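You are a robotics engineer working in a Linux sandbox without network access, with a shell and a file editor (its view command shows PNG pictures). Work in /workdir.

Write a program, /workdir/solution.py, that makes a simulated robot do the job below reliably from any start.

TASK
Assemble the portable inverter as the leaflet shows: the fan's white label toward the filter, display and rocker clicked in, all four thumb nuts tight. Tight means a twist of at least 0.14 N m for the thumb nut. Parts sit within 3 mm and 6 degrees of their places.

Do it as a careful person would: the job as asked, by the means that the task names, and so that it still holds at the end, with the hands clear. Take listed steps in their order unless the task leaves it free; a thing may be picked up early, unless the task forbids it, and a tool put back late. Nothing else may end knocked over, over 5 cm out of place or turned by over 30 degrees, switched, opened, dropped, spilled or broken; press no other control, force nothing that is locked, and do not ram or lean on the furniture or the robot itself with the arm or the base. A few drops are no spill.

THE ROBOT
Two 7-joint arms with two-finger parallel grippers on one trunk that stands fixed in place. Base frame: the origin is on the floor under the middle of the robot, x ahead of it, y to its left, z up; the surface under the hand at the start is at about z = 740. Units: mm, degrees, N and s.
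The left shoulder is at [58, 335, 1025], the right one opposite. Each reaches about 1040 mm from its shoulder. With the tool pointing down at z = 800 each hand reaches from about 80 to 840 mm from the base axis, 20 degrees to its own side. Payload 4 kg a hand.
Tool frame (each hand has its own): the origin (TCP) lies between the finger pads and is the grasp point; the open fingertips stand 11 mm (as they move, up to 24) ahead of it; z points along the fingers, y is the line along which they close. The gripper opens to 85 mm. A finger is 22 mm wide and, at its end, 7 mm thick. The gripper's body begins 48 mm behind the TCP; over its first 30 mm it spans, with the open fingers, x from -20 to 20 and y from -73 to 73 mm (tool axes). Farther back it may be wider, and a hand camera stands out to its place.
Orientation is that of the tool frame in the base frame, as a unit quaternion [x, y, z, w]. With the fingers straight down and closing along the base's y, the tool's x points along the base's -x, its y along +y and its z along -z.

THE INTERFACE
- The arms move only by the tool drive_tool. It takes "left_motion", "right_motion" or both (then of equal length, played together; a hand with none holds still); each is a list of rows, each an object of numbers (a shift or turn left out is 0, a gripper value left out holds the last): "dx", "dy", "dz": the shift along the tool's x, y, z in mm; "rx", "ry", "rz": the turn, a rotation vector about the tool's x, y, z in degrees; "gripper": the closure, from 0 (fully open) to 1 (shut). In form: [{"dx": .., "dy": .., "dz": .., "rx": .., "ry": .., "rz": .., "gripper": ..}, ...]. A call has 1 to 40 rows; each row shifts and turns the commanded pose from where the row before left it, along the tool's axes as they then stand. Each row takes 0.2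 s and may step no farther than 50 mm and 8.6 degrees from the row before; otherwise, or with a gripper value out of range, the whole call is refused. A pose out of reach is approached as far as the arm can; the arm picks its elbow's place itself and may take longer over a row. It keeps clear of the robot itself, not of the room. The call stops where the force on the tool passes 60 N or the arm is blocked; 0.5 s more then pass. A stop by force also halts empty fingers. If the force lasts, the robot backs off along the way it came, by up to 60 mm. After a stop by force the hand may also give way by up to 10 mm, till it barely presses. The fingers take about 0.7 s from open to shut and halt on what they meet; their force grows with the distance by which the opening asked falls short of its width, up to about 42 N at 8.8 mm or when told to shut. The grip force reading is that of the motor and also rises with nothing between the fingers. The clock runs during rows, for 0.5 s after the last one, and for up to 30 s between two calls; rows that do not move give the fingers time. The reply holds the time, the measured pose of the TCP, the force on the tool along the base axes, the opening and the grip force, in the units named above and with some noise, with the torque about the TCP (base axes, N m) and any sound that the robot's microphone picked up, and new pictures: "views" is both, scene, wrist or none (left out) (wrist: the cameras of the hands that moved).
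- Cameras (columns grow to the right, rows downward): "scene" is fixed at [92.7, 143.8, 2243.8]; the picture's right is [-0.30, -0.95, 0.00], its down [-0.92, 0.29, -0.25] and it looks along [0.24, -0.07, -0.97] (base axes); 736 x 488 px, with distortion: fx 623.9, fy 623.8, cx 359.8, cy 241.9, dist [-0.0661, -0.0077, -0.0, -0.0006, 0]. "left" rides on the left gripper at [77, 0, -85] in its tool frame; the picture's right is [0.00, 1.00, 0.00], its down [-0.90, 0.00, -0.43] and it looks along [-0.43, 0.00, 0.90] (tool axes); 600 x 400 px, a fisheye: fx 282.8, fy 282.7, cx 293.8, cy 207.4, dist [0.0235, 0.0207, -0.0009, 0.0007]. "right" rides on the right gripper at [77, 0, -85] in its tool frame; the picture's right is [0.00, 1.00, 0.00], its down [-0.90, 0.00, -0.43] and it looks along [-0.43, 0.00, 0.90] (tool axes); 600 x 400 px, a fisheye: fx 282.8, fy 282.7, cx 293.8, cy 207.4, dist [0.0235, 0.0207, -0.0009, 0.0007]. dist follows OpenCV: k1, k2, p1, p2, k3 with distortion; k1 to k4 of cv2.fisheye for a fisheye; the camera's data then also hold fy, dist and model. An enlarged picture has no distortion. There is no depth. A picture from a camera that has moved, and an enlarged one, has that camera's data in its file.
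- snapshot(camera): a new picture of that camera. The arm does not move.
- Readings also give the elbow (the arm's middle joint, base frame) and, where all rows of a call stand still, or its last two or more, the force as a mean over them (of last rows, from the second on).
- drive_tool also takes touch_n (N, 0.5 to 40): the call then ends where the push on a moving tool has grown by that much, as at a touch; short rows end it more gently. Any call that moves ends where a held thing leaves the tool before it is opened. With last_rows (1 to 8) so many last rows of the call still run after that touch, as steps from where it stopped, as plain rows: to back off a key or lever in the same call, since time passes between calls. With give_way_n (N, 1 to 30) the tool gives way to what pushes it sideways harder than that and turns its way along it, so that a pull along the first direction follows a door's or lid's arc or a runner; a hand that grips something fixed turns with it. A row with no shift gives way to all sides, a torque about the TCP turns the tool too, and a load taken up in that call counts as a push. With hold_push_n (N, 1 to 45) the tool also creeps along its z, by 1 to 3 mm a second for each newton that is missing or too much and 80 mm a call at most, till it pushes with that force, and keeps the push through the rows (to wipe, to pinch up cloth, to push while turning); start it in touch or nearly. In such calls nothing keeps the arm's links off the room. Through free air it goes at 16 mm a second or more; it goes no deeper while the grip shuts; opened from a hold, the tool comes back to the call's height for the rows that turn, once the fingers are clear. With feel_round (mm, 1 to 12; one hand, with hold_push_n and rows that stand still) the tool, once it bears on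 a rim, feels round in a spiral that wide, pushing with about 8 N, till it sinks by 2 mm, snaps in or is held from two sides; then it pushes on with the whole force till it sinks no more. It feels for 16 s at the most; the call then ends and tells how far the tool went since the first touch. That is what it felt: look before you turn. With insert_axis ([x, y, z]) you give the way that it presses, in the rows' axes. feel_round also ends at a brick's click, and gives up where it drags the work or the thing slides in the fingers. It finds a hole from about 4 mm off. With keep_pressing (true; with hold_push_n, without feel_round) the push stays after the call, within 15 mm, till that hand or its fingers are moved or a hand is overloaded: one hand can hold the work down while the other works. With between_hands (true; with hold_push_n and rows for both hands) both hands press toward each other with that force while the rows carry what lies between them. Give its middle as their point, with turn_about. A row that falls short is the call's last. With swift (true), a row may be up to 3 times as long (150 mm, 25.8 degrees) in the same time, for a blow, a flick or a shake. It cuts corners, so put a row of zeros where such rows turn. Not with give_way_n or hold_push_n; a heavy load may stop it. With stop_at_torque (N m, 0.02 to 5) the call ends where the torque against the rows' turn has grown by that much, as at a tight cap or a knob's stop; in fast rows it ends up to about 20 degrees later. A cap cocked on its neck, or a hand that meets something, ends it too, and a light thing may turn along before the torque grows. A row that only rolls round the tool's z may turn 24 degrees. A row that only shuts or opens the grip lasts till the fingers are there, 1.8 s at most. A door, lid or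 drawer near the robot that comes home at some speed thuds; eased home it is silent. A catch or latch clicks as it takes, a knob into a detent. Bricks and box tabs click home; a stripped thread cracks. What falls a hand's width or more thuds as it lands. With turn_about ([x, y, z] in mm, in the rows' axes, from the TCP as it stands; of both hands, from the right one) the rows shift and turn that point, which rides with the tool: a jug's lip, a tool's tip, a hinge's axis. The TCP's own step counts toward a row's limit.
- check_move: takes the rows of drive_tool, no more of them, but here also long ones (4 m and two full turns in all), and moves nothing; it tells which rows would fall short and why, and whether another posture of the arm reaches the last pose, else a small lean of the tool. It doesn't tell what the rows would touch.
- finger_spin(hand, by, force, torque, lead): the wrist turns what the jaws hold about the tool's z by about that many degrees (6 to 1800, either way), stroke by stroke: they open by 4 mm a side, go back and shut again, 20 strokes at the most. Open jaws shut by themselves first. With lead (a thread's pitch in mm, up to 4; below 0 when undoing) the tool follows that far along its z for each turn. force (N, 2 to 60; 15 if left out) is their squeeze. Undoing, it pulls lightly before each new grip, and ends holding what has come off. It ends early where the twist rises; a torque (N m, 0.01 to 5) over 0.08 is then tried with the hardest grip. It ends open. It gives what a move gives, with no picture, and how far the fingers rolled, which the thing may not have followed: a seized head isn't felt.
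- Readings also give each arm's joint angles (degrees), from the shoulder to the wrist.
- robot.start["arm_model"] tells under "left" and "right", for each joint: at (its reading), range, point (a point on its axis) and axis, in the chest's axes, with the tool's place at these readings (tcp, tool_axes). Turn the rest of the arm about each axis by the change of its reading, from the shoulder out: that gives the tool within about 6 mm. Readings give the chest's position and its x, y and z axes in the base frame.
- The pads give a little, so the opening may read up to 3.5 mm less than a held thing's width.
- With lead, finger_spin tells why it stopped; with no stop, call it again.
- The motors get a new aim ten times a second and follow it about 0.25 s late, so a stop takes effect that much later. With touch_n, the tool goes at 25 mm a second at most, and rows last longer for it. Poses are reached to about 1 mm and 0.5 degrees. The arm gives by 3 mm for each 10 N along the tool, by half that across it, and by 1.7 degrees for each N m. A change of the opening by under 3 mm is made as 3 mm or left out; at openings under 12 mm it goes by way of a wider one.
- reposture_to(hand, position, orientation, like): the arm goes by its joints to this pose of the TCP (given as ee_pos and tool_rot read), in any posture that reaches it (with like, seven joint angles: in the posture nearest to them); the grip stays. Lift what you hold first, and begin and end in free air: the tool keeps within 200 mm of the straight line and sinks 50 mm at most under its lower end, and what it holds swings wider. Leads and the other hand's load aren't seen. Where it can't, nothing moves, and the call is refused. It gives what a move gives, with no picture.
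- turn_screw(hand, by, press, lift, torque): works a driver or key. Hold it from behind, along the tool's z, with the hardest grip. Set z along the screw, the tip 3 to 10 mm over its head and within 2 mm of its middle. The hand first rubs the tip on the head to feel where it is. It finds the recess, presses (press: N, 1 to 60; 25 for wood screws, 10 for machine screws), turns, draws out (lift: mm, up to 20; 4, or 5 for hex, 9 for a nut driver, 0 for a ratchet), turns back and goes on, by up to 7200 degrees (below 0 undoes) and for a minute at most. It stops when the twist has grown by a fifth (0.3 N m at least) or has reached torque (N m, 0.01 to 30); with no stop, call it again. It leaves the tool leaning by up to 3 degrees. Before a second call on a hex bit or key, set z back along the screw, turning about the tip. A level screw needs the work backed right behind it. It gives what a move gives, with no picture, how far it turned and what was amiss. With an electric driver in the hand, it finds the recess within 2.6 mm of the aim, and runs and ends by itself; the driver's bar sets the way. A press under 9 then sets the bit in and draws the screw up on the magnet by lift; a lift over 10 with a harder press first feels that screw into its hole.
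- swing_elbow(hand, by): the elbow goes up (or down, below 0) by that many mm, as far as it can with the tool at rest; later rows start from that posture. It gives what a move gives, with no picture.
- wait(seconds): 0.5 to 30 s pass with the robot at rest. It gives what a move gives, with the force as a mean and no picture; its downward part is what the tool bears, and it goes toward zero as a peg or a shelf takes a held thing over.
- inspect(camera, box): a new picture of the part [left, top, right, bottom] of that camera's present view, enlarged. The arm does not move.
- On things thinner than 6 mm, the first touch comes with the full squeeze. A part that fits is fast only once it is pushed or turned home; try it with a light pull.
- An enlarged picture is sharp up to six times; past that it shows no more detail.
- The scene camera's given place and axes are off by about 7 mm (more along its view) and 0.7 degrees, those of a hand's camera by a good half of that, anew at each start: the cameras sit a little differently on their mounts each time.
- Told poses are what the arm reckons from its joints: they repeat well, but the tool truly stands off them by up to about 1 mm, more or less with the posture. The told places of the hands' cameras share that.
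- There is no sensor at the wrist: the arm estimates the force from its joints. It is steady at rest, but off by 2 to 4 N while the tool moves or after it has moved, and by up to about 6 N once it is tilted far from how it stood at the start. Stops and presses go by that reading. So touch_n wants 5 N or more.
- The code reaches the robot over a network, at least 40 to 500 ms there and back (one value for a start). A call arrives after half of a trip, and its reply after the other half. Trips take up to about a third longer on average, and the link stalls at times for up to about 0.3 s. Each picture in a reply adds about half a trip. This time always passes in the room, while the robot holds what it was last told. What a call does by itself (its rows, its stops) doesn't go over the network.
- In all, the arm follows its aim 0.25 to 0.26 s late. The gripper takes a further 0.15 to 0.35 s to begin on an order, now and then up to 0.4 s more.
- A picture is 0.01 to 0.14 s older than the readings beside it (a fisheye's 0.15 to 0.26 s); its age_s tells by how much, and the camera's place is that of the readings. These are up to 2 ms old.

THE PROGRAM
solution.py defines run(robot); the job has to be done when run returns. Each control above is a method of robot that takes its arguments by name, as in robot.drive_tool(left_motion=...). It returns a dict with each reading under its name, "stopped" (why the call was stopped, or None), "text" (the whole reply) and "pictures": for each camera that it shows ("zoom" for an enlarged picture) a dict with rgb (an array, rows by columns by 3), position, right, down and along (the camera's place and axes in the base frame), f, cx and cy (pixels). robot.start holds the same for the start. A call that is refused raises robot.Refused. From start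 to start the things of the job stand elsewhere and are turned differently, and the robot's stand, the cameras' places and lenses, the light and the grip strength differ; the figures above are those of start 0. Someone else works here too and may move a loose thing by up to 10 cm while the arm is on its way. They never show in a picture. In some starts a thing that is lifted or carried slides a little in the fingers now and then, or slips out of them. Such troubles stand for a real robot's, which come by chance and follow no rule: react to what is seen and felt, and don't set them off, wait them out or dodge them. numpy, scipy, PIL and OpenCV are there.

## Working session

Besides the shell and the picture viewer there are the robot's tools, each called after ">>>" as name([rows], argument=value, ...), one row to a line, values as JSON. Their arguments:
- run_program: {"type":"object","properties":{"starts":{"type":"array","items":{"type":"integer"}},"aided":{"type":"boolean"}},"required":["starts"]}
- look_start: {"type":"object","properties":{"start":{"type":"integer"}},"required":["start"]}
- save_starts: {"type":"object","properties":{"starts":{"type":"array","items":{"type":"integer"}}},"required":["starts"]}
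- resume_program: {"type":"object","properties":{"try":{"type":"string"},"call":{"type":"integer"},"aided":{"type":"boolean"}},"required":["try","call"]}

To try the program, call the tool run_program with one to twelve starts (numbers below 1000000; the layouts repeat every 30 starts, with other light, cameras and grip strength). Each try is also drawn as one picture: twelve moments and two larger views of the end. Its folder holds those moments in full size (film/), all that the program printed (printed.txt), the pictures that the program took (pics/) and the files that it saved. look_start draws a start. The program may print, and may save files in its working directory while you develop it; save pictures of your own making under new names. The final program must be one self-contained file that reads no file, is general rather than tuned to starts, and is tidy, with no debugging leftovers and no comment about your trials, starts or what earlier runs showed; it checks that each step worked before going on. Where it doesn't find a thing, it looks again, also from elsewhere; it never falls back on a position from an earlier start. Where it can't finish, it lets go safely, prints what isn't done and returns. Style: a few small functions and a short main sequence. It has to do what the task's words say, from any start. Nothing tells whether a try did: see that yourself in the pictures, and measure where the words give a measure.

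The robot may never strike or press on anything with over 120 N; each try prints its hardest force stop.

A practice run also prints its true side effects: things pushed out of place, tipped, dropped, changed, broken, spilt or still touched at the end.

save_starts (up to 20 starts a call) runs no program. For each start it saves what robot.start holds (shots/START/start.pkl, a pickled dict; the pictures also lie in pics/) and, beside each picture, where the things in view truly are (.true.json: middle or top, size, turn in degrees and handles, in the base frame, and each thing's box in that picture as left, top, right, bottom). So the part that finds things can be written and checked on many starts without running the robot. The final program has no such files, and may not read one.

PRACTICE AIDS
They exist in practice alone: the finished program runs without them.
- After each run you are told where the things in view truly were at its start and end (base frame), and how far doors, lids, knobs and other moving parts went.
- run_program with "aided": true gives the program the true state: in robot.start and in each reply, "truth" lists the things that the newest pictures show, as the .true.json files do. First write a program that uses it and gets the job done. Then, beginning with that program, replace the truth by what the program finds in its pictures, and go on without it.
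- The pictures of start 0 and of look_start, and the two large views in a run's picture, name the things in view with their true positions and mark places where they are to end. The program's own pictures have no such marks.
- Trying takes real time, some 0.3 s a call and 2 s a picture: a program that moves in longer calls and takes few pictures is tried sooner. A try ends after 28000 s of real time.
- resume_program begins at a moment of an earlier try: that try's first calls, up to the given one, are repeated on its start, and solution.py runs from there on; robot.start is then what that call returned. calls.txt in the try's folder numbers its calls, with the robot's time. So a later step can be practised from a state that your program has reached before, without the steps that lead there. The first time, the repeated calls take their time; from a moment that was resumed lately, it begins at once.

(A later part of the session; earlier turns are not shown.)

```bash
cd /workdir && cat src/a_geometry.py src/b_models.py
```

```text
"""Assembles the portable inverter. Units: mm, degrees, N; poses are 4x4 matrices."""
import contextlib
import copy
import functools
import itertools
import math
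from dataclasses import dataclass, replace

import cv2
import numpy as np
from scipy import ndimage, optimize, spatial
from scipy.spatial.transform import Rotation

TABLE_Z = 740.0
SIDES = (1, -1)


class Trouble(Exception):
    """A step did not work out."""


class Misjudged(Trouble):
    """A close look shows that a thing lies another way than it seemed."""


# ---------------------------------------------------------------- geometry

def shift(x=0.0, y=0.0, z=0.0):
    pose = np.eye(4)
    pose[:3, 3] = x, y, z
    return pose


def turn(x=0.0, y=0.0, z=0.0):
    """The pose of a rotation vector."""
    pose = np.eye(4)
    pose[:3, :3] = cv2.Rodrigues(np.radians([x, y, z]))[0]
    return pose


def inverse(pose):
    return np.linalg.inv(pose)


def apply(pose, points):
    return np.asarray(points, float) @ pose[:3, :3].T + pose[:3, 3]


def unit(vectors):
    return vectors / (np.linalg.norm(vectors, axis=-1, keepdims=True) + 1e-12)


def span(half, middle=0.0):
    return middle - half, middle + half


def rotation_of(pose):
    return Rotation.from_matrix(pose[:3, :3]).as_rotvec(degrees=True)


def heading(vector):
    return math.degrees(math.atan2(vector[1], vector[0]))


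def arccos(value):
    return math.degrees(math.acos(min(1.0, max(-1.0, value))))


def apart(a, b):
    """Distance and angle between two poses."""
    return np.linalg.norm(a[:3, 3] - b[:3, 3]), arccos((np.sum(a[:3, :3] * b[:3, :3]) - 1) / 2)


class Shape:
    """A thing in its own frame: coloured boxes, the lines that a camera sees, and where to grip it."""

    def __init__(self, spacing=3.0, colour=""):
        self.spacing, self.colour = spacing, colour
        self.boxes, self.colours = np.zeros((0, 2, 3)), []
        self.marks = np.zeros((0, 10))  # point, direction, normal of a flat figure, radius of a rod
        self.pinches = []
        self.symmetries = [np.eye(4)]
        self.rests = [np.eye(4)]  # the ways it can lie on the table
        self.rocks = False  # whether it tends to lie askew
        self.twins = []  # turns after which it looks nearly the same
        self.round = False  # about its z

    def line(self, start, end, radius=0.0, normal=(0, 0, 0)):
        start, end = np.array(start, float), np.array(end, float)
        count = max(1, round(2.2 * np.sqrt(np.linalg.norm(end - start) / self.spacing)))
        marks = [[*(start + (end - start) * (i + 0.8) / (count + 0.6)), *unit(end - start), *normal, radius]
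                 for i in range(count)]
        self.marks = np.vstack([self.marks, marks])

    def outline(self, corners):
        for start, end in zip(corners, corners[1:] + corners[:1]):
            self.line(start, end)

    def frame(self, xs, ys, zs):
        """The edges of a box, or of a rectangle or line where ranges are single numbers."""
        corners = list(itertools.product(*map(np.atleast_1d, (xs, ys, zs))))
        normal = (np.ptp(corners, 0) == 0) * (len(corners) == 4)
        for start, end in itertools.combinations(corners, 2):
            if np.count_nonzero(np.subtract(start, end)) == 1:
                self.line(start, end, normal=normal)

    def ring(self, centre, radius, axis=2):
        u, v = np.delete(np.eye(3), axis, 0)
        angles = np.linspace(0, 2 * np.pi, round(10 * np.sqrt(radius / self.spacing)), endpoint=False)
        marks = [[*(centre + radius * (c * u + s * v)), *(c * v - s * u), *np.eye(3)[axis], 0]
                 for c, s in zip(np.cos(angles), np.sin(angles))]
        self.marks = np.vstack([self.marks, marks])

    def solid(self, xs, ys, zs, colour=None):
        self.boxes = np.vstack([self.boxes, [np.sort([xs, ys, zs]).T]])
        self.colours = self.colours + [self.colour if colour is None else colour]
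        self.corners = np.array([corner for box in self.boxes for corner in itertools.product(*box.T)])
        self.middle = (self.corners.min(0) + self.corners.max(0)) / 2
        self.radius = np.linalg.norm(self.corners - self.middle, axis=1).max()

    def box(self, xs, ys, zs, colour=None):
        self.solid(xs, ys, zs, colour)
        self.frame(xs, ys, zs)

    def rod(self, start, end, radius, colour=None):
        self.line(start, end, radius)
        self.line(start, end, -radius)
        pad = 0.8 * radius * np.equal(start, end)
        self.solid(*zip(np.minimum(start, end) - pad, np.maximum(start, end) + pad), colour)

    def joined(self, other, pose):
        """A copy that also has the other shape's boxes, at a pose square to its axes."""
        whole = copy.copy(self)
        for box, colour in zip(other.boxes, other.colours):
            whole.solid(*apply(pose, box).T, colour)
        return whole

    def distinct(self, poses):
        """Those of the poses that are turned unlike all before them."""
        kept = []
        for pose in poses:
            if all(apart(pose @ same, other)[1] > 20 for other in kept for same in self.symmetries):
                kept.append(pose)
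        return kept

    def alike(self, pose):
        """The poses in which it fills much the same room as in this one."""
        size = np.ptp(self.corners, 0)
        ways = [turn(*way.as_rotvec(degrees=True)) for way in Rotation.create_group("O")
                if np.abs(np.abs(way.apply(size)) - size).max() < 0.2 * size.max()]
        return self.distinct([pose, *(pose @ shift(*self.middle) @ way @ shift(*-self.middle) for way in ways)])

    def lying(self, rest, x=0.0, y=0.0, yaw=0.0):
        """Its pose on the table, with its middle over a point."""
        pose = rest @ shift(*-self.middle)
        return shift(x, y, TABLE_Z - apply(pose, self.corners)[:, 2].min()) @ turn(z=yaw) @ pose


def entries(starts, ends, boxes, margin=0.0):
    """At what share of its length each ray enters each box grown by the margin; inf if never."""
    starts = np.reshape(starts, (-1, 1, 3))
    rays = np.reshape(ends, (-1, 1, 3)) - starts + 1e-9
    low, high = (boxes[:, 0] - margin - starts) / rays, (boxes[:, 1] + margin - starts) / rays
    enter, leave = np.minimum(low, high).max(2), np.maximum(low, high).min(2)
    return np.where((enter < leave) & (leave > 0), enter, np.inf)


def hidden(points, eye, pose, shape, margin):
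    """Which points have the shape between them and the eye."""
    off_ray = np.linalg.norm(np.cross(unit(points - eye), apply(pose, shape.middle) - eye), axis=1)
    near, back = off_ray < shape.radius + 1, inverse(pose)
    near[near] = (entries(apply(back, points[near]), apply(back, eye), shape.boxes, margin) < 1).any(1)
    return near


def gap(pose, shape, others, enough=40.0):
    """The least clearance, up to enough, between a shape and other (pose, shape) pairs."""
    least, back = enough, inverse(pose)
    for other_pose, other in others:
        relative = back @ other_pose
        if math.dist(apply(relative, other.middle), shape.middle) - shape.radius - other.radius > least:
            continue
        turned = relative[:3, :3].T
        axes = np.vstack([np.eye(3), turned, np.cross(np.eye(3)[:, None], turned).reshape(9, 3)])
        axes = unit(axes[np.abs(axes).max(1) > 1e-3]).T
        between = np.abs((shape.boxes.mean(1) @ axes)[:, None] - apply(relative, other.boxes.mean(1)) @ axes)
        widths = (np.ptp(shape.boxes, 1) @ np.abs(axes))[:, None] + np.ptp(other.boxes, 1) @ np.abs(turned @ axes)
        least = min(least, (between - widths / 2).max(2).min())
    return least


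# ---------------------------------------------------------------- the parts and the hand

STUD_X, STUD_Y = 119.38, 49.66
FLOOR_Z = 5.7  # top of the chassis' base plate
HALF_TURN = [np.eye(4), turn(z=180)]
QUARTER_TURNS = [shift(z=30) @ turn(x=angle) @ shift(z=-30) for angle in (0, 90, 180, 270)]  # of the fan and the filter


@dataclass
class Pinch:
    """Pads close along an axis on a point, and their tips pass that point by the depth."""
    point: tuple
    axis: int
    width: float
    depth: float
    cost: float = 0.0


def stud_shape():
    """What shows of a stud above the cover."""
    shape = Shape(0.3)
    shape.rod((0, 0, 1), (0, 0, 6), 2.47)
    shape.ring((0, 0, 8), 1.4)
    return shape


def chassis_shape():
    shape = Shape(3)
    shape.box(span(131), span(55.76), (2.44, FLOOR_Z), "pale")
    shape.solid(span(128), span(53), (0, 2.44))
    for a, b in itertools.product(SIDES, SIDES):
        post = a * 112.34, a * 126.44
        shape.box(post, (b * 45.16, b * 53.17), (FLOOR_Z, 80))
        shape.solid(post, (b * 46, b * 52.46), (80, 82))
        shape.frame(post, (b * 46, b * 52.46), 82)
        for outer, inner, top in ((114.33, 117.85, 116.45), (124.43, 120.93, 122.32)):
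            shape.solid((a * outer, a * inner), (b * 40.62, b * 45.16), (FLOOR_Z, 82))
            shape.frame((a * outer, a * top), (b * 40.62, b * 45.16), 82)
            shape.frame(a * outer, b * 40.62, (FLOOR_Z, 76))
        shape.rod((a * STUD_X, b * STUD_Y, 82), (a * STUD_X, b * STUD_Y, 91), 2.47)
        shape.ring((a * STUD_X, b * STUD_Y, 92), 1.4)
        shape.pinches.append(Pinch((a * STUD_X, b * 49, 74), 0, 14.1, 10))
        peg = a * 60.19 - 8.03, b * 36.62
        shape.rod((*peg, FLOOR_Z), (*peg, 10.6), 2.47)
        shape.ring((*peg, 12.63), 1.21)
    shape.frame((83.51, 117.15), span(32.85), (FLOOR_Z, 19.7))
    shape.frame((85.82, 106.84), span(30.61), FLOOR_Z)
    shape.frame((85.05, 107.49), span(31.3), 19.7)
    for xs in ((83.51, 85.4), (107.2, 109.6), (115.3, 117.15)):
        shape.solid(xs, span(32.85), (FLOOR_Z, 19.7), "dark")
    for b in SIDES:
        shape.solid((83.51, 117.15), (b * 31, b * 32.85), (FLOOR_Z, 19.7), "dark")
    return shape


def rail_shape():
    shape = Shape(1.5, "pale")
    shape.box(span(88.2), span(8.1), (0, 7.78))
    shape.solid(span(88.2), (2.56, 8.1), (0, 13))
    shape.solid(span(88.2), (4.49, 8.1), (0, 17.75))
    shape.frame(span(88.2), (4.49, 8.1), 17.75)
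    shape.frame(span(84.6), 2.56, 7.78)
    for a in SIDES:
        for z in (0, 7.78):
            shape.frame(span(2.83, a * 60.17), span(2.83, -2.53), z)
        shape.solid((a * 84.6, a * 88.2), span(8.1), (0, 13))
        shape.solid((a * 86.41, a * 88.2), span(8.1), (0, 17.75))
        shape.frame((a * 86.41, a * 88.2), (-8.1, 2.56), 17.75)
        shape.frame(a * 88.2, span(8.1), (7.78, 17.75))
    shape.pinches = [Pinch((x, 0, 6), 1, 16.2, 4, abs(x) / 8) for x in (0, 25, -25, 50, -50)]
    shape.pinches += [Pinch((x, 3, 8.9), 2, 17.75, 4, abs(x) / 8) for x in (0, 50, -50)]
    shape.rests += [turn(x=-90), turn(x=90), turn(x=180)]
    return shape


def fan_shape():
    shape = Shape(2.5, "dark")
    corner = [(30, 20.1), (28.1, 27.6), (27.6, 28.1), (20.1, 30)]
    for x in (10, 6.46, -6.46, -10):
        shape.outline([apply(way, (x, y, 30 + z)) for way in QUARTER_TURNS for y, z in corner])
    for a, (y, z) in itertools.product(SIDES, corner[::3] + corner[1:2]):
        shape.solid((a * 6.46, a * 10), span(y), span(z, 30))
    shape.solid(span(9), span(27), span(27, 30))
    shape.solid((9, 10.4), span(7), span(7, 30), "label")
    shape.solid((-9, -10.1), span(7), span(7, 30), "black")
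    shape.ring((10.5, 0, 30), 10.6, 0)
    for a, b in itertools.product(SIDES, SIDES):
        shape.ring((-10, 25 * a, 30 + 25 * b), 1.74, 0)
    shape.pinches = [Pinch((0, 0, 52), 0, 20, 8), Pinch((-1, 0, 42), 1, 60, 8, 2)]
    shape.rests += [turn(y=90), turn(y=-90)]
    shape.symmetries, shape.twins = QUARTER_TURNS, [turn(z=180)]
    return shape


def filter_shape():
    shape = Shape(2, "mesh")
    shape.box(span(1.9), span(30), (0, 60))
    for a in SIDES:
        shape.frame(a * 1.9, span(26), span(26, 30))
        for bar in (-9, 9):
            shape.frame(a * 1.9, span(0.9, bar), span(26, 30))
            shape.frame(a * 1.9, span(26), span(0.9, 30 + bar))
    shape.pinches = [Pinch((0, 0, 56), 0, 3.8, 3), Pinch((0, 0, 25), 1, 60, 1, 10), Pinch((0, 0, 12), 1, 60, 1, 14)]
    shape.symmetries = [way @ other for way in HALF_TURN for other in QUARTER_TURNS]
    shape.rests = [turn(y=90)]
    return shape


def board_shape():
    shape = Shape(2)
    shape.box(span(84), span(41), (2.53, 4.13), "green")
    shape.solid(span(78), span(30), (0, 2.53))
    shape.box((0.58, 44.48), (-4.07, 10.05), (12, 47.8), "yellow")
    shape.solid((6, 39), (-11, 17), (4, 38))
    shape.box((-10.93, 55.04), (-41.04, -19.26), (28.1, 48), "pale")
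    shape.solid((-10.93, 55.04), (-24, -19.26), (4, 28.1))
    shape.box((-78.74, -54.29), (-14.35, -4.68), (5, 25.2), "red")
    shape.solid((-80, -60), (-3, 31), (4, 39))
    for x, y, top, radius in ((-4, 31.06, 39.1, 6.8), (65.7, 17.5, 30, 5.9), (67.2, 0, 30, 5.9)):
        shape.ring((x, y, top), radius)
        shape.rod((x, y, 5), (x, y, top), radius + 1)
    shape.pinches = [Pinch((14, -15.5, 44), 1, 51.1, 4.5)]
    return shape


def plate_shape():
    shape = Shape(1.5, "dark")
    shape.box(span(1.25), span(44.6), (0, 75.8))
    shape.rocks = True
    for y in (0, 22, -22):
        shape.pinches += [Pinch((0, y, 69), 0, 2.5, 7, abs(y) / 4), Pinch((0, y, 37.9), 2, 75.8, 4, 1 + abs(y) / 20)]
    shape.pinches += [Pinch((0, b * 38, 34), 0, 2.5, 6, 1) for b in SIDES] + [Pinch((0, 0, 6), 0, 2.5, 6, 1)]
    return shape


def outlet_shape():
    shape = plate_shape()
    shape.box((-4.9, -1.25), span(22.9), (14, 58.4), "label")
    shape.box((1.25, 10.6), span(18.44), (19.2, 55.3))
    for y, z in ((0, 44.7), (9.55, 32.6), (-9.55, 32.6)):
        shape.ring((-4.9, y, z), 2.6, 0)
    shape.rests = [turn(y=90), turn(y=-90)]
    return shape


def louvre_shape():
    shape = plate_shape()
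    for b, colour in ((1, "dark"), (-1, "red")):
        shape.rod((1.25, b * 22.08, 62.3), (19.3, b * 22.08, 62.3), 7.08, colour)
        shape.ring((19.36, b * 22.08, 62.3), 5.6, 0)
    shape.spacing = 12
    for a, slit in itertools.product(SIDES, range(8)):
        shape.frame(a * 1.25, span(28), span(1.24, 8.39 + 5.42 * slit))
    shape.pinches += [Pinch((12.5, 0, 62.3), 1, 58.3, 7)] + [Pinch((0, b * 37, 67), 0, 2.5, 7, 8) for b in SIDES]
    shape.pinches += [Pinch((12.5, b * 22.08, 62.3), axis, 14.1, 7, 3) for b in SIDES for axis in (1, 2)]
    shape.rests = [turn(y=-90), turn(y=74)]
    return shape


def cover_shape():
    shape = Shape(1.5, "blue")
    for xs, ys in (((-131.3, -100.58), span(14)), ((-59.93, 70.41), span(14)), ((90, 131.3), span(14)),
                   (span(131.3), (13.31, 55.9)), (span(131.3), (-13.31, -55.9))):
        shape.solid(xs, ys, (75.44, 77.44))
    shape.frame(span(131.3), span(55.9), 77.44)
    shape.frame((-100.58, -59.93), span(13.31), 77.44)
    shape.frame((70.41, 90), span(13.31), 77.44)
    for b in SIDES:
        shape.box(span(131.3), (b * 53.93, b * 55.9), (0, 77.4))
        shape.box((b * 36.9, b * 47.5), span(6.8), (77.44, 98), "dark")
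        for a in SIDES:
            shape.frame(span(3.13, a * 119.33), span(3.13, b * 49.63), 77.44)
    shape.box(span(47.7), span(7.8), (98, 108), "dark")
    shape.pinches = [Pinch((0, 0, 103), 1, 15.6, 11)]
    return shape


def module_shape(bezel, body, face, top, bezel_colour, colour):
    """The display or the rocker: a body under a bezel, with a coloured face."""
    shape = Shape(0.7, bezel_colour)
    shape.box(span(bezel), span(15.9), (11.2, 18.95))
    shape.box(span(body), span(13), (2, 11.2), "shade")
    shape.solid(span(body - 1), span(12), (0, 2))
    shape.solid(span(face[0]), span(face[1]), (18, top), colour)
    shape.frame(span(face[0]), span(face[1]), (19.1, top) if top > 20 else top)
    shape.pinches = [Pinch((0, 0, 15), 1, 31.8, 2.3), Pinch((0, 0, 15), 0, 2 * bezel, 2.3), Pinch((0, 0, top / 2), 2, top, 5, 10)]
    shape.symmetries = HALF_TURN
    shape.rests += [turn(x=180), turn(x=90), turn(y=90)]
    shape.rocks = True
    return shape


def nut_shape():
    shape = Shape(0.4, "pale")
    for x, y in ((10.3, 4), (7.8, 7.8), (4, 10.3)):
        shape.solid(span(x), span(y), (3, 12.9))
    shape.solid(span(5), span(5), (0, 3))
    shape.solid(span(1.3), span(1.3), (0, 13), "shade")
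    for z, radius in ((13, 10.25), (13, 2.82), (0, 6.05), (0, 3.48)):
        shape.ring((0, 0, z), radius)
    shape.line((0, 0, 4), (0, 0, 11), 11.06)
    shape.line((0, 0, 4), (0, 0, 11), -11.06)
    shape.pinches = [Pinch((0, 0, 7), 1, 22, 4), Pinch((0, 0, 6.5), 2, 13, 5, 10)]
    shape.symmetries = [turn(z=yaw) for yaw in range(0, 360, 30)]
    shape.rests += [turn(x=90), turn(x=180)]
    shape.twins, shape.round = [shift(z=13) @ turn(x=180)], True
    return shape


def stand_shape():
    shape = Shape(4)
    shape.box(span(80.1), span(55.9), (0, 7), "grey")
    for a, b in itertools.product(SIDES, SIDES):
        shape.box(span(7, a * 55.1), (b * 46, b * 53.1), (7, 37))
        for c in SIDES:
            shape.solid((a * 55.1 + c * 1.6, a * 55.1 + c * 5), (b * 40.56, b * 46), (7, 37))
    shape.box(span(5.38), span(33.8), (7, 20.9))
    return shape


def tip_z(opening):
    """How far the fingertips stand ahead of the TCP."""
    return math.sqrt(57.5 ** 2 - (opening / 2 - 5.6) ** 2) - 33.2


@functools.cache
def finger_shape(opening):
    shape, inner, tip = Shape(0.5), opening / 2, tip_z(opening)
    for b in SIDES:
        shape.solid(span(11), (b * inner, b * (inner + 7.2)), (tip - 37.5, tip))
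        shape.solid(span(7.5), (b * inner, b * (inner + 14)), (tip - 38, tip - 6))
        shape.solid(span(20), (b * inner, b * (inner + 33)), (tip - 58, tip - 37))
    shape.solid(span(20), span(max(50, inner + 31)), (-95, tip - 58))
    shape.solid(span(20), span(69), (-100, -52))
    return shape


@functools.cache
def hand_shape(opening):
    """Fingers, body, cameras and wrist, the latter with some room around them."""
    shape = copy.copy(finger_shape(opening))
    shape.solid(span(41), span(41), (-150, -58))
    shape.solid((-57, 70), span(20), (-120, -74))
    shape.solid((60, 106), span(21), (-116, -70))
    shape.solid((-48, 87), span(52), (-200, -130))
    shape.solid(span(50), span(50), (-360, -150))
    return shape


def pad_shape():
    """The lines that a hand's camera sees on its own open fingers."""
    shape = Shape(1.5)
    for b in SIDES:
        shape.solid(span(11), (b * 42.75, b * 49.4), (-26.45, 5))
        shape.frame(-11, b * 42.75, (-18, 5))
        for y in (42.75, 44.35, 49.4):
            shape.frame(11, b * y, (-26.45, 5))
    shape.spacing = 0.3
    for b in SIDES:
        shape.frame(11, (b * 44.35, b * 49.4), -26.45)
        shape.frame(10, (b * 43.25, b * 48.9), 9.1)
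    return shape
```

```bash
cd /workdir && cat src/c_edges.py src/d_find.py
```

```text
# ---------------------------------------------------------------- fitting shapes to pictures

def camera_pose(picture):
    pose = np.eye(4)
    pose[:3] = np.stack([picture[key] for key in ("right", "down", "along", "position")], 1)
    return pose


def sample(image, pixels, outside=0):
    flat = np.asarray(pixels, np.float32).reshape(-1, 2)
    padded = np.pad(flat, ((0, 1024 - len(flat) % 1024), (0, 0))).reshape(-1, 1024, 2)
    values = cv2.remap(image, padded, None, cv2.INTER_LINEAR, borderValue=outside)
    return values.reshape(-1, *image.shape[2:])[:len(flat)].reshape(pixels.shape[:-1] + image.shape[2:])


class View:
    """An enlarged picture, with its camera's pose and the tints that the table has in it."""

    def __init__(self, picture, pose, table_tint=None):
        self.focal, self.centre = picture["f"], np.array([picture["cx"], picture["cy"]])
        self.pose, self.table_tint = pose, table_tint
        self.shade = 0.0  # by how much the hand's shadow may darken what it shows
        self.image = cv2.GaussianBlur(np.asarray(picture["rgb"], np.float32), (0, 0), 0.7)
        slopes = np.linalg.norm(self.image[::4, 2:] - self.image[::4, :-2], axis=2) / 2
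        self.grain = max(1.5, 2.2 * float(np.percentile(slopes, 40)))
        self.open = np.pad(np.ones_like(self.image[4:-4, 4:-4, 0]), 4)

    def block(self, pose, shape):
        """Marks what the shape hides as out of sight."""
        for corners in apply(pose, shape.corners).reshape(-1, 8, 3):
            if ((corners - self.eye) @ self.pose[:3, 2]).min() > 1:
                cv2.fillConvexPoly(self.open, cv2.convexHull(self.project(corners).astype(np.int32)), 0)

    @property
    def eye(self):
        return self.pose[:3, 3]

    def tints(self):
        """Brightness, red against blue, and green against both, as logarithms."""
        mix = np.float32([[1 / 3, 1 / 3, 1 / 3], [1, 0, -1], [-0.5, 1, -0.5]])
        return np.log(cv2.GaussianBlur(self.image, (0, 0), 0.8) + 6) @ mix.T

    def distances(self):
        """For eight directions, quarter pixels to the nearest edge that runs that way."""
        dx, dy = cv2.Sobel(self.image, -1, 1, 0), cv2.Sobel(self.image, -1, 0, 1)
        edges = cv2.Canny(dx.astype(np.int16), dy.astype(np.int16), 7 * self.grain, 12 * self.grain, L2gradient=True) > 0
        doubled = np.angle(np.sum((dy[edges] - 1j * dx[edges]) ** 2, axis=1))
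        maps = np.ones((8, *edges.shape), np.uint8)
        for sector, blank in enumerate(maps):
            blank[edges] = np.cos(doubled - sector * np.pi / 4) < 0.77
            blank[:] = 4 * np.minimum(cv2.distanceTransform(blank, cv2.DIST_L2, 3), 63)
        return maps

    def project(self, points):
        local = (points - self.eye) @ self.pose[:3, :3]
        return self.centre + self.focal * local[..., :2] / np.maximum(local[..., 2:], 1)

    def sees(self, points, others=()):
        seen = sample(self.open, self.project(points)) > 0.99
        for pose, shape in others:
            seen[seen] = ~hidden(points[seen], self.eye, pose, shape, 0.5)
        return seen


def marks_from(view, shape, pose):
    """Places and directions of the shape's marks, round outlines as this view has them."""
    points, ways = apply(pose, shape.marks[:, :3]), shape.marks[:, 3:6] @ pose[:3, :3].T
    return points + shape.marks[:, 9:] * unit(np.cross(ways, points - view.eye)), ways


def visible_marks(view, shape, pose, others=()):
    points, ways = marks_from(view, shape, pose)
    sights, normals = unit(points - view.eye), shape.marks[:, 6:9] @ pose[:3, :3].T
    end_on = np.abs((sights * ways).sum(1)) > 0.97
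    edge_on = np.abs((sights * normals).sum(1)) < 0.25 * normals.any(1)
    seen = view.sees(points, others) & ~end_on & ~edge_on
    seen[seen] = ~hidden(points[seen], view.eye, pose, shape, -0.05)
    return seen


def scan_across(view, points, ways, reach):
    """Slope of the picture across each mark, and pixels across it per mm that it moves."""
    pixels = view.project(points)
    along = unit(view.project(points + 0.1 * ways) - pixels)
    across = along[:, ::-1] * [-1, 1]
    grid = pixels[:, None] + np.arange(-reach - 1, reach + 2)[:, None] * across[:, None]
    limit = np.array(view.image.shape[1::-1]) - 1
    colours = sum(sample(view.image, np.clip(grid + k * along[:, None], 0, limit)) for k in (-3, -1, 1, 3)) / 4
    slopes = np.linalg.norm(colours[:, 2:] - colours[:, :-2], axis=2) / (2 * view.grain)
    gains = np.stack([((view.project(points + 0.1 * axis) - pixels) * across).sum(1) / 0.1 for axis in np.eye(3)], 1)
    return slopes, gains


def scan(views, shape, pose, pivot, reach, others):
    """Slopes across all marks in sight, and how the six freedoms of the pivot move the marks."""
    slopes, gains = [], []
    for view in views:
        points, ways = marks_from(view, shape, pose)
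        seen = visible_marks(view, shape, pose, others)
        slope, gain = scan_across(view, points[seen], ways[seen], reach)
        gain, levers = gain @ pivot[:3, :3], apply(inverse(pivot), points[seen])
        slopes.append(slope)
        gains.append(np.hstack([gain, np.radians(np.cross(levers, gain))]))
    return np.vstack(slopes), np.vstack(gains)


def nearest_edges(slopes, spread):
    """For each mark, the offset in pixels of the likeliest edge and how clear that edge is."""
    left, middle, right = slopes[:, :-2], slopes[:, 1:-1], slopes[:, 2:]
    clear = np.where((middle >= left) & (middle > right), middle ** 2 / (1 + middle ** 2), 0)
    offsets = np.arange(middle.shape[1]) - middle.shape[1] // 2 + np.clip(
        (right - left) / (2 * np.maximum(2 * middle - left - right, 1e-6)), -0.5, 0.5)
    best = (clear * middle ** 0.25 * np.exp(-0.5 * (offsets / spread) ** 2)).argmax(1)
    rows = np.arange(len(best))
    return offsets[rows, best], clear[rows, best]


def moved(pose, pivot, step):
    return pivot @ shift(*step[:3]) @ turn(*step[3:]) @ inverse(pivot) @ pose


def middle_of(shape, pose):
    return shift(*apply(pose, shape.middle))


@dataclass
class Fit:
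    pose: np.ndarray
    support: float  # share of the marks in sight that lie on an edge of the picture

    def __gt__(self, other):
        return self.support > other.support


def refine(views, shape, pose, spans, others, pivot, step):
    """Draws the shape from that step onto the nearest edges, and weakly back to the pose."""
    loose = np.flatnonzero(spans)
    pull = np.diag((3 / np.take(spans, loose)) ** 2)
    for spread in (4, 3, 2, 1.5, 1, 1):
        slopes, gains = scan(views, shape, moved(pose, pivot, step), pivot @ shift(*step[:3]), int(2 * spread) + 2, others)
        if len(slopes) < 12:
            return Fit(pose, 0.0)
        offsets, clear = nearest_edges(slopes, spread)
        gains, change = gains[:, loose], np.zeros(len(loose))
        for _ in range(4):
            weighted = gains.T * clear ** 2 / (1 + ((offsets - gains @ change) / (0.7 * spread)) ** 2) ** 2
            change = np.linalg.solve(weighted @ gains + pull + 0.3 * np.eye(len(loose)), weighted @ offsets - pull @ step[loose])
        step = step + change @ np.eye(6)[loose]
    hits = clear * np.exp(-0.5 * ((offsets - gains @ change) / 1.2) ** 2)
    return Fit(moved(pose, pivot, step), float(hits.sum() / (len(hits) + 5)))


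def edge_distances(view, points, ways):
    """For marks at many poses, the pixels to the nearest edge that runs their way."""
    pixels = view.project(points)
    along = view.project(points + ways) - pixels
    sector = np.rint(np.arctan2(along[..., 1], along[..., 0]) * (8 / np.pi)).astype(int) % 8
    column, row = np.clip(pixels + 0.5, 0, np.array(view.open.shape[::-1]) - 1).astype(int).transpose(2, 0, 1)
    return view.distances[sector, row, column] / np.float32(4)


def snap(views, shape, pose, spans, others, pivot):
    """The step within the spans that puts most marks on edges."""
    random, sights = np.random.default_rng(0), []
    for view in views:
        chosen = random.permutation(np.flatnonzero(visible_marks(view, shape, pose, others)))[:180 // len(views)]
        points, ways = marks_from(view, shape, pose)
        sights.append((view, apply(inverse(pivot), points[chosen]), ways[chosen] @ pivot[:3, :3]))
    reach = max(view.focal / math.dist(view.eye, pivot[:3, 3]) for view in views) * (
        max(spans[:3]) + math.radians(max(spans[3:])) * shape.radius / 2)
    slides = np.hstack([pose[:3, :3].T @ pivot[:3, :3], np.zeros((3, 3))]) * spans  # long edges leave these ways loose
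    steps = random.uniform(-1, 1, (2500, 6)) * spans
    steps[0] = 0
    for blur in np.geomspace(max(reach / 7, 2), 1.2, 7):
        turns = Rotation.from_rotvec(-steps[:, 3:], degrees=True).as_matrix() @ pivot[:3, :3].T
        distances = np.hstack([edge_distances(view, points @ turns + apply(pivot, steps[:, None, :3]), ways @ turns)
                               for view, points, ways in sights])
        best = steps[np.argsort(-np.sum(1 / (1 + distances / blur), axis=1), kind="stable")[:30]]
        nudged = np.repeat(best, 20, 0) + random.normal(size=(600, 6)) * spans * 0.7 * blur / reach
        slid = best[random.integers(5, size=150)] + random.uniform(-1, 1, (150, 1)) * np.tile(slides, (50, 1))
        steps = np.clip(np.vstack([best, nudged, slid]), -np.array(spans), spans)
    return steps[0]


def fit(views, shape, pose, spans, others=(), pivot=None):
    """Finds the shape within spans of shifts along and turns about a pivot's axes."""
    if pivot is None:  # its middle, with level axes unless it may shift alike in all ways
        pivot = pose @ shift(*shape.middle) if spans[0] == spans[2] else middle_of(shape, pose)
    task = views, shape, pose, spans, others, pivot
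    near, far = refine(*task, np.zeros(6)), refine(*task, snap(*task))
    found = far if far.support > near.support + 0.015 else near
    spin = heading(found.pose[:3, 0] @ pose[:3, :3]) * shape.round
    return Fit(found.pose @ turn(z=-spin), found.support)


def flat(mm, degrees):
    return mm, mm, 0, 0, 0, degrees


def free(mm, degrees):
    return mm, mm, mm, degrees, degrees, degrees


def mount_error(pad_views, tool, views, shape, guess):
    """How a hand's camera is off its told place, judged by the pads and by a thing on the table."""
    def freed(some_views, some_shape, pose):
        return refine(some_views, some_shape, pose, free(99, 99), (), middle_of(some_shape, pose), np.zeros(6))

    def pose_of(values):
        return shift(*values[:3]) @ turn(*values[3:6])

    def miss(view, error, marks, true_pose, seen_pose):
        told_pose = view.pose @ inverse(view.pose @ error) @ true_pose
        return (view.project(apply(told_pose, marks)) - view.project(apply(seen_pose, marks))).ravel() / view.focal

    def misses(values):
        error, pose = pose_of(values), guess @ shift(*values[6:8]) @ turn(z=values[8])
        return np.hstack([miss(pad_views[0], error, pads.marks[:, :3], tool, seen_pads.pose) / 2,
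                          *(miss(view, error, shape.marks[::8, :3], pose, found.pose) for view, found in zip(views, seen))])

    pads, pads_pose = pad_shape(), tool
    for mm in (13, 6, 3):
        pads_pose = fit(pad_views, pads, pads_pose, (mm, mm, 13, 0, 0, 1.5)).pose
    seen_pads = freed(pad_views, pads, pads_pose)
    seen = [freed([view], shape, fit([view], shape, guess, (20, 20, 10, 0, 0, 3)).pose) for view in views]
    result = optimize.least_squares(misses, np.zeros(9))
    mount_error.info=[round(f.support,2) for f in [seen_pads,*seen]],np.round(result.fun.std()*1000,2)  #DEV
    if min(found.support for found in [seen_pads, *seen]) < 0.25 or result.fun.std() > 0.002:
        raise Trouble("the camera's place is not clear")
    return pose_of(result.x)


# ---------------------------------------------------------------- finding things

ANY = (-9, 9)
NEUTRAL = ((-0.5, -0.12), (-0.12, 0.01))
COLOURS = {  # ranges of the three tints, less those of the table
    "table": ((-0.75, 0.45), (-0.09, 0.13), (-0.045, 0.045)),
    "pale": ((-0.55, 9), (-0.5, -0.1), (-0.12, 0.0)),
    "grey": ((-0.55, 0.3), (-0.5, -0.22), (-0.12, 0.0)),
    "dull": ((-9, 0.15), *NEUTRAL),
    "mesh": ((-9, 0.6), *NEUTRAL),
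    "dark": ((-9, -0.35), (-0.55, -0.05), (-0.14, 0.04)),
    "shade": ((-9, -0.15), ANY, ANY),
    "black": ((-9, -0.7), ANY, ANY),
    "label": ((-0.6, 9), ANY, ANY),
    "blue": (ANY, (-9, -0.6), ANY),
    "mint": ((-0.4, 9), (-0.36, -0.12), (-0.015, 0.16)),
    "green": (ANY, (-0.9, 0.0), (0.04, 9)),
    "yellow": (ANY, (0.25, 9), (0.08, 9)),
    "red": (ANY, (0.0, 9), (-9, -0.16)),
}
CELL = 3.0
GRID = np.stack(np.meshgrid(np.arange(200, 1000, CELL), np.arange(-720, 780, CELL), indexing="ij"), -1)


def looks(view, colour, pixels):
    """From 0 to 1, how well these pixels match a colour."""
    tints = sample(view.tints, pixels) - view.table_tint
    low, high = np.float32(COLOURS[colour]).T
    low[0] -= view.shade
    inside = np.clip(0.5 + np.minimum(tints - low, high - tints) / np.float32([0.25, 0.06, 0.03]), 0, 1)
    return inside[..., 0] * inside[..., 1] * inside[..., 2]


def table_tint(views):
    """The tints of the bare table, the commonest warm colour in the views."""
    tints = np.vstack([view.tints[::5, ::5].reshape(-1, 3) for view in views])
    tints = tints[(tints[:, 0] > 4) & (np.abs(tints[:, 1] - 0.25) < 0.45) & (np.abs(tints[:, 2]) < 0.15)]
    warm = tints[:, 1] > np.percentile(tints[:, 1], 85) - 0.07
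    return np.median(tints[warm], axis=0)


def first_hits(shape, pose, starts, ends):
    """For rays that meet the shape: which rays, where, and on what colour."""
    shares = entries(apply(inverse(pose), starts), apply(inverse(pose), ends), shape.boxes)
    hit = np.isfinite(shares.min(1))
    points = (starts + (ends - starts) * np.where(hit, shares.min(1), 0)[:, None])[hit]
    return hit, points, np.array(shape.colours)[shares.argmin(1)[hit]]


def near_side(view, shape, pose, others):
    """Points on the shape's side toward the view, their colours, and which of them are in sight."""
    steps = np.linspace(-shape.radius, shape.radius, 36)
    ends = apply(pose, shape.middle) + np.stack(np.meshgrid(steps, steps), -1).reshape(-1, 2) @ view.pose[:3, :2].T
    _, points, colours = first_hits(shape, pose, view.eye, ends)
    return points, colours, view.sees(points, others)


def likeness(views, shape, pose, others=()):
    """From 0 to 1, how well the views show the shape's colours at this pose."""
    matches = {}
    for view in views:
        points, colours, seen = near_side(view, shape, pose, others)
        for colour in set(colours[seen]) - {""}:
            matches.setdefault(colour, []).extend(looks(view, colour, view.project(points[seen & (colours == colour)])))
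    weights = [min(len(values), 15) * len(values) ** 0.25 for values in matches.values()]
    logs = [math.log(0.05 + 0.95 * np.mean(values)) for values in matches.values()]
    return math.exp(np.average(logs, weights=weights)) if matches else 0.0


def top_pattern(shape, rest):
    """Weighted (point, colour) samples of a lying shape and the table round it, as seen from above."""
    steps, pitch = np.linspace(-shape.radius - 9, shape.radius + 9, 90, retstep=True)
    plane = np.stack(np.meshgrid(steps, steps, TABLE_Z), -1).reshape(-1, 3)
    hit, points, colours = first_hits(shape, shape.lying(rest), plane + (0, 0, 300), plane)
    outside = ndimage.distance_transform_edt(~hit.reshape(90, 90)).ravel() * pitch
    groups = {colour: points[colours == colour] for colour in sorted(set(colours) - {""})}
    shares = {colour: len(group) ** 0.3 for colour, group in groups.items()}
    groups["table"], shares["table"] = plane[(outside > 4) & (outside < 9)], 0.7 * sum(shares.values())
    pattern = []
    for colour, group in groups.items():
        chosen = np.random.default_rng(0).permutation(group)[:30]
        pattern += [(point, colour, shares[colour] / sum(shares.values()) / len(chosen)) for point in chosen]
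    return pattern


class Survey:
    """Views of the table, laid out as maps of how much each cell looks like a colour at a height."""

    def __init__(self, views):
        self.views = views
        self.bare = self.layer("table", TABLE_Z)[0]

    def layer(self, colour, z):
        """The best and the mean match over the views that show each cell."""
        points = np.dstack([GRID, np.full(GRID.shape[:2], z)])
        best, total, count = np.zeros((3, *GRID.shape[:2]), np.float32)
        for view in self.views:
            pixels = view.project(points)
            seen = sample(view.open, pixels)
            match = seen * looks(view, colour, pixels)
            best, total, count = np.maximum(best, match), total + match, count + seen
        return best, total / np.maximum(count, 1)

    def guesses(self, shape, rest, taken, barred, count=5):
        """The likeliest poses for the shape lying that way, outside the cells that are taken or barred."""
        border = int(shape.radius * 1.5 / CELL) + 6

        @functools.cache
        def layer(colour, z):
            match = self.bare if colour == "table" else sum(self.layer(colour, z)) / 2 * (1 - 0.7 * self.bare)
            return np.pad(np.where(taken, np.float32(0.6 * (colour == "table")), match * ~barred), border)

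        pattern, (rows, columns) = top_pattern(shape, rest), self.bare.shape
        scores, yaws = np.zeros((2, rows, columns), np.float32)
        for yaw in np.linspace(0, 360, 4 * int(4 + shape.radius / 9), endpoint=False):
            score, turned = np.zeros_like(scores), turn(z=yaw)
            for point, colour, weight in pattern:
                i, j = np.rint(apply(turned, point)[:2] / CELL).astype(int) + border
                score += np.float32(weight) * layer(colour, 8 * round(point[2] / 8))[i:i + rows, j:j + columns]
            yaws[score > scores] = yaw
            scores = np.maximum(scores, score)
        scores[ndimage.maximum_filter(barred, 5)] = 0
        for _ in range(count):
            peak = np.unravel_index(scores.argmax(), scores.shape)
            if scores[peak] > 0.5:
                yield shape.lying(rest, *GRID[peak], yaws[peak])
            scores[np.linalg.norm(GRID - GRID[peak], axis=2) < 20] = 0


def on_open_table(views, shape, pose, others):
    """From 0 to 1, how much of what is seen just round the shape is bare table."""
    centre, size, angle = cv2.minAreaRect(np.float32(apply(pose, shape.corners)[:, :2]))
    outline = np.insert(cv2.boxPoints((centre, np.add(size, 14).tolist(), angle)), 2, TABLE_Z, axis=1)
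    points = np.linspace(outline, np.roll(outline, 1, 0), 10, endpoint=False).reshape(-1, 3)
    matches = [looks(view, "table", view.project(points[view.sees(points, [*others, (pose, shape)])])) for view in views]
    return np.mean(np.hstack([*matches, np.ones(8)]))


def best_views(views, shape, pose, count=3):
    """The views that show most of the shape, the nearer ones first."""
    corners = apply(pose, shape.corners)
    merits = [view.sees(corners).mean() ** 2 / math.dist(view.eye, corners.mean(0)) for view in views]
    return [views[i] for i in np.argsort(merits)[::-1][:count] if merits[i] > 0] or views[:1]


def recognise(views, shape, pose, spans, others=()):
    """Fits the shape near a pose, either way round; the support also counts the colours on and round it."""
    views, fits = best_views(views, shape, pose), []
    about = [moved(pose, middle_of(shape, pose), (0, 0, 0, 0, 0, 180))] * (len(shape.symmetries) == 1)
    for guess in (pose, *([pose @ twin for twin in shape.twins] or about)):
        found = fit(views, shape, guess, spans, others)
        shown = max(near_side(view, shape, found.pose, others)[2].mean() for view in views)
        setting = min(1.0, 4 * shown, 0.25 + on_open_table(views, shape, found.pose, others))
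        fits.append(Fit(found.pose, found.support * likeness(views, shape, found.pose, others) * setting))
    best = max(fits)
    if shape.round and best.pose[2, 2] * pose[2, 2] < -0.5:  # only a sharp look tells which way up it stands
        return Fit(best.pose @ shape.twins[0], best.support)
    return best


def footprint(pairs, grown=0):
    """The cells under these (pose, shape) pairs."""
    cells = np.zeros(GRID.shape[:2], np.uint8)
    for pose, shape in pairs:
        corners = (apply(pose, shape.corners)[:, :2] - GRID[0, 0]) / CELL
        cv2.fillConvexPoly(cells, cv2.convexHull(np.rint(corners[:, ::-1]).astype(np.int32)), 1)
    return ndimage.maximum_filter(cells, 2 * round(grown / CELL) + 1) > 0


def at_cells(cells, points):
    return sample(np.float32(cells), (points[:, 1::-1] - GRID[0, 0, ::-1]) / CELL)


def oddness(view, shape, others, ground):
    """Quarter-size maps: near 1 where the shape's colours show unexplained, near -1 where it can't be; and the depth."""
    pixels = np.stack(np.meshgrid(*(np.arange(0, size, 4) for size in view.open.shape[::-1])), -1)
    rays = np.insert((pixels - view.centre) / view.focal, 2, 1, axis=2).reshape(-1, 3) @ view.pose[:3, :3].T
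    ends = view.eye + rays * (TABLE_Z - view.eye[2]) / np.minimum(rays[:, 2:], -0.01)
    match = {colour: looks(view, colour, pixels).ravel() for colour in COLOURS} | {"": np.ones(len(ends))}
    known, depth = 1 - at_cells(ground, ends), np.linalg.norm(ends - view.eye, axis=1)
    for pose, other in others:
        hit, points, colours = first_hits(other, pose, view.eye, ends)
        depth[hit] = np.minimum(depth[hit], np.linalg.norm(points - view.eye, axis=1))
        for colour in set(colours):
            which = np.flatnonzero(hit)[colours == colour]
            known[which] = np.maximum(known[which], match[colour][which])
    main = {colour for box, colour in zip(shape.boxes, shape.colours) if np.median(box[1] - box[0]) > 8}
    alike = np.max([match[colour] for colour in main], axis=0) * (1 - match["table"])
    known, alike, depth = np.float32([known, alike, depth]).reshape(3, *pixels.shape[:2])
    known = ndimage.maximum_filter(known, 3)
    return alike * (1 - known) - (1 - alike) * (1 - 0.4 * known), depth


class Oddities:
    """What views show that may be a missing shape, however it has fallen."""

    def __init__(self, views, shape, others, inland):
        ground = ndimage.binary_erosion(inland, iterations=2)
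        self.shape, self.maps = shape, {view: oddness(view, shape, others, ground) for view in views}
        self.inland = ndimage.binary_erosion(ground, iterations=5)
        self.vacant = self.inland & ~footprint(others)

    def at(self, view, points):
        """Whether a view shows these points, and how odd they look in it."""
        (odd, depth), pixels = self.maps[view], view.project(points)
        shown = sample(view.open, pixels) * (np.linalg.norm(points - view.eye, axis=-1) < sample(depth, pixels / 4) + 3)
        return np.array([shown, shown * sample(odd, pixels / 4)])

    def spots(self, count, around, reach):
        """The likeliest (score, place) of its middle; table near by that no view shows counts a little."""
        points = np.array([np.insert(GRID, 2, TABLE_Z + z, axis=2) for z in range(6, 120, 12)])
        near = np.exp(-0.5 * (np.linalg.norm(GRID - around[:2], axis=2) / reach) ** 2)
        seen, total = sum(self.at(view, points) for view in self.maps)
        total[0] += 0.2 * self.vacant
        blur = np.median(np.ptp(self.shape.corners, 0)) / 5 / CELL
        scores = ndimage.gaussian_filter(np.maximum(total / (seen + 1), 0) * self.inland, (0, blur, blur)) * near
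        for _ in range(count):
            spot = points[np.unravel_index(scores.argmax(), scores.shape)]
            if scores.max() > 0.1:
                yield scores.max(), spot
            scores[:, np.linalg.norm(GRID - spot[:2], axis=2) < self.shape.radius + 30] = 0

    def poses(self, spot, count=20):
        """Different poses near a spot at which its outline covers most of what is odd."""
        random, hull = np.random.default_rng(0), spatial.ConvexHull(self.shape.corners - self.shape.middle)
        triangles = hull.points[hull.simplices]
        areas = np.cumsum(np.linalg.norm(np.cross(*np.diff(triangles, axis=1).transpose(1, 0, 2)), axis=1))
        chosen = np.searchsorted(areas / areas[-1], np.linspace(0, 1, 160))
        points = np.einsum("ij,ijk->ik", random.dirichlet((1, 1, 1), 160), triangles[chosen])

        def cover(middles, turns):
            back = turns.inv().as_matrix()
            placed, normals = points @ back + middles[:, None], hull.equations[chosen, :3] @ back
            covers = -np.maximum(TABLE_Z - placed[..., 2], 0).sum(1)
            for view in self.maps:
                sights = (view.eye - middles) / math.dist(view.eye, spot)
                sizes = np.einsum("ijk,ik->ij", normals, sights / np.linalg.norm(sights, axis=1, keepdims=True) ** 3)
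                covers += (self.at(view, placed)[1] * np.maximum(sizes, 0)).sum(1)
            return covers

        middles, turns = np.tile(spot, (3000, 1)), Rotation.random(3000, 0)
        best = np.argsort(-cover(middles, turns))[:150]
        for size in np.geomspace(0.25, 0.03, 14):
            nudges = random.normal(size=(2, 150, 20, 3)) * size * (np.arange(20) > 0)[:, None]
            turns = Rotation.from_rotvec(nudges[0].reshape(-1, 3)) * turns[np.repeat(best, 20)]
            steps = nudges[1].reshape(-1, 3) * (np.ptp(hull.points, 0) + self.shape.radius / 2) / 3
            middles = np.repeat(middles[best], 20, 0) + turns.apply(steps)
            covers = cover(middles, turns)
            best = covers.reshape(150, 20).argmax(1) + 20 * np.arange(150)
        ranked = (shift(*middles[i]) @ turn(*turns[i].as_rotvec(degrees=True)) for i in best[np.argsort(-covers[best])])
        return self.shape.distinct(pose @ shift(*-self.shape.middle) for pose in ranked)[:count]
```

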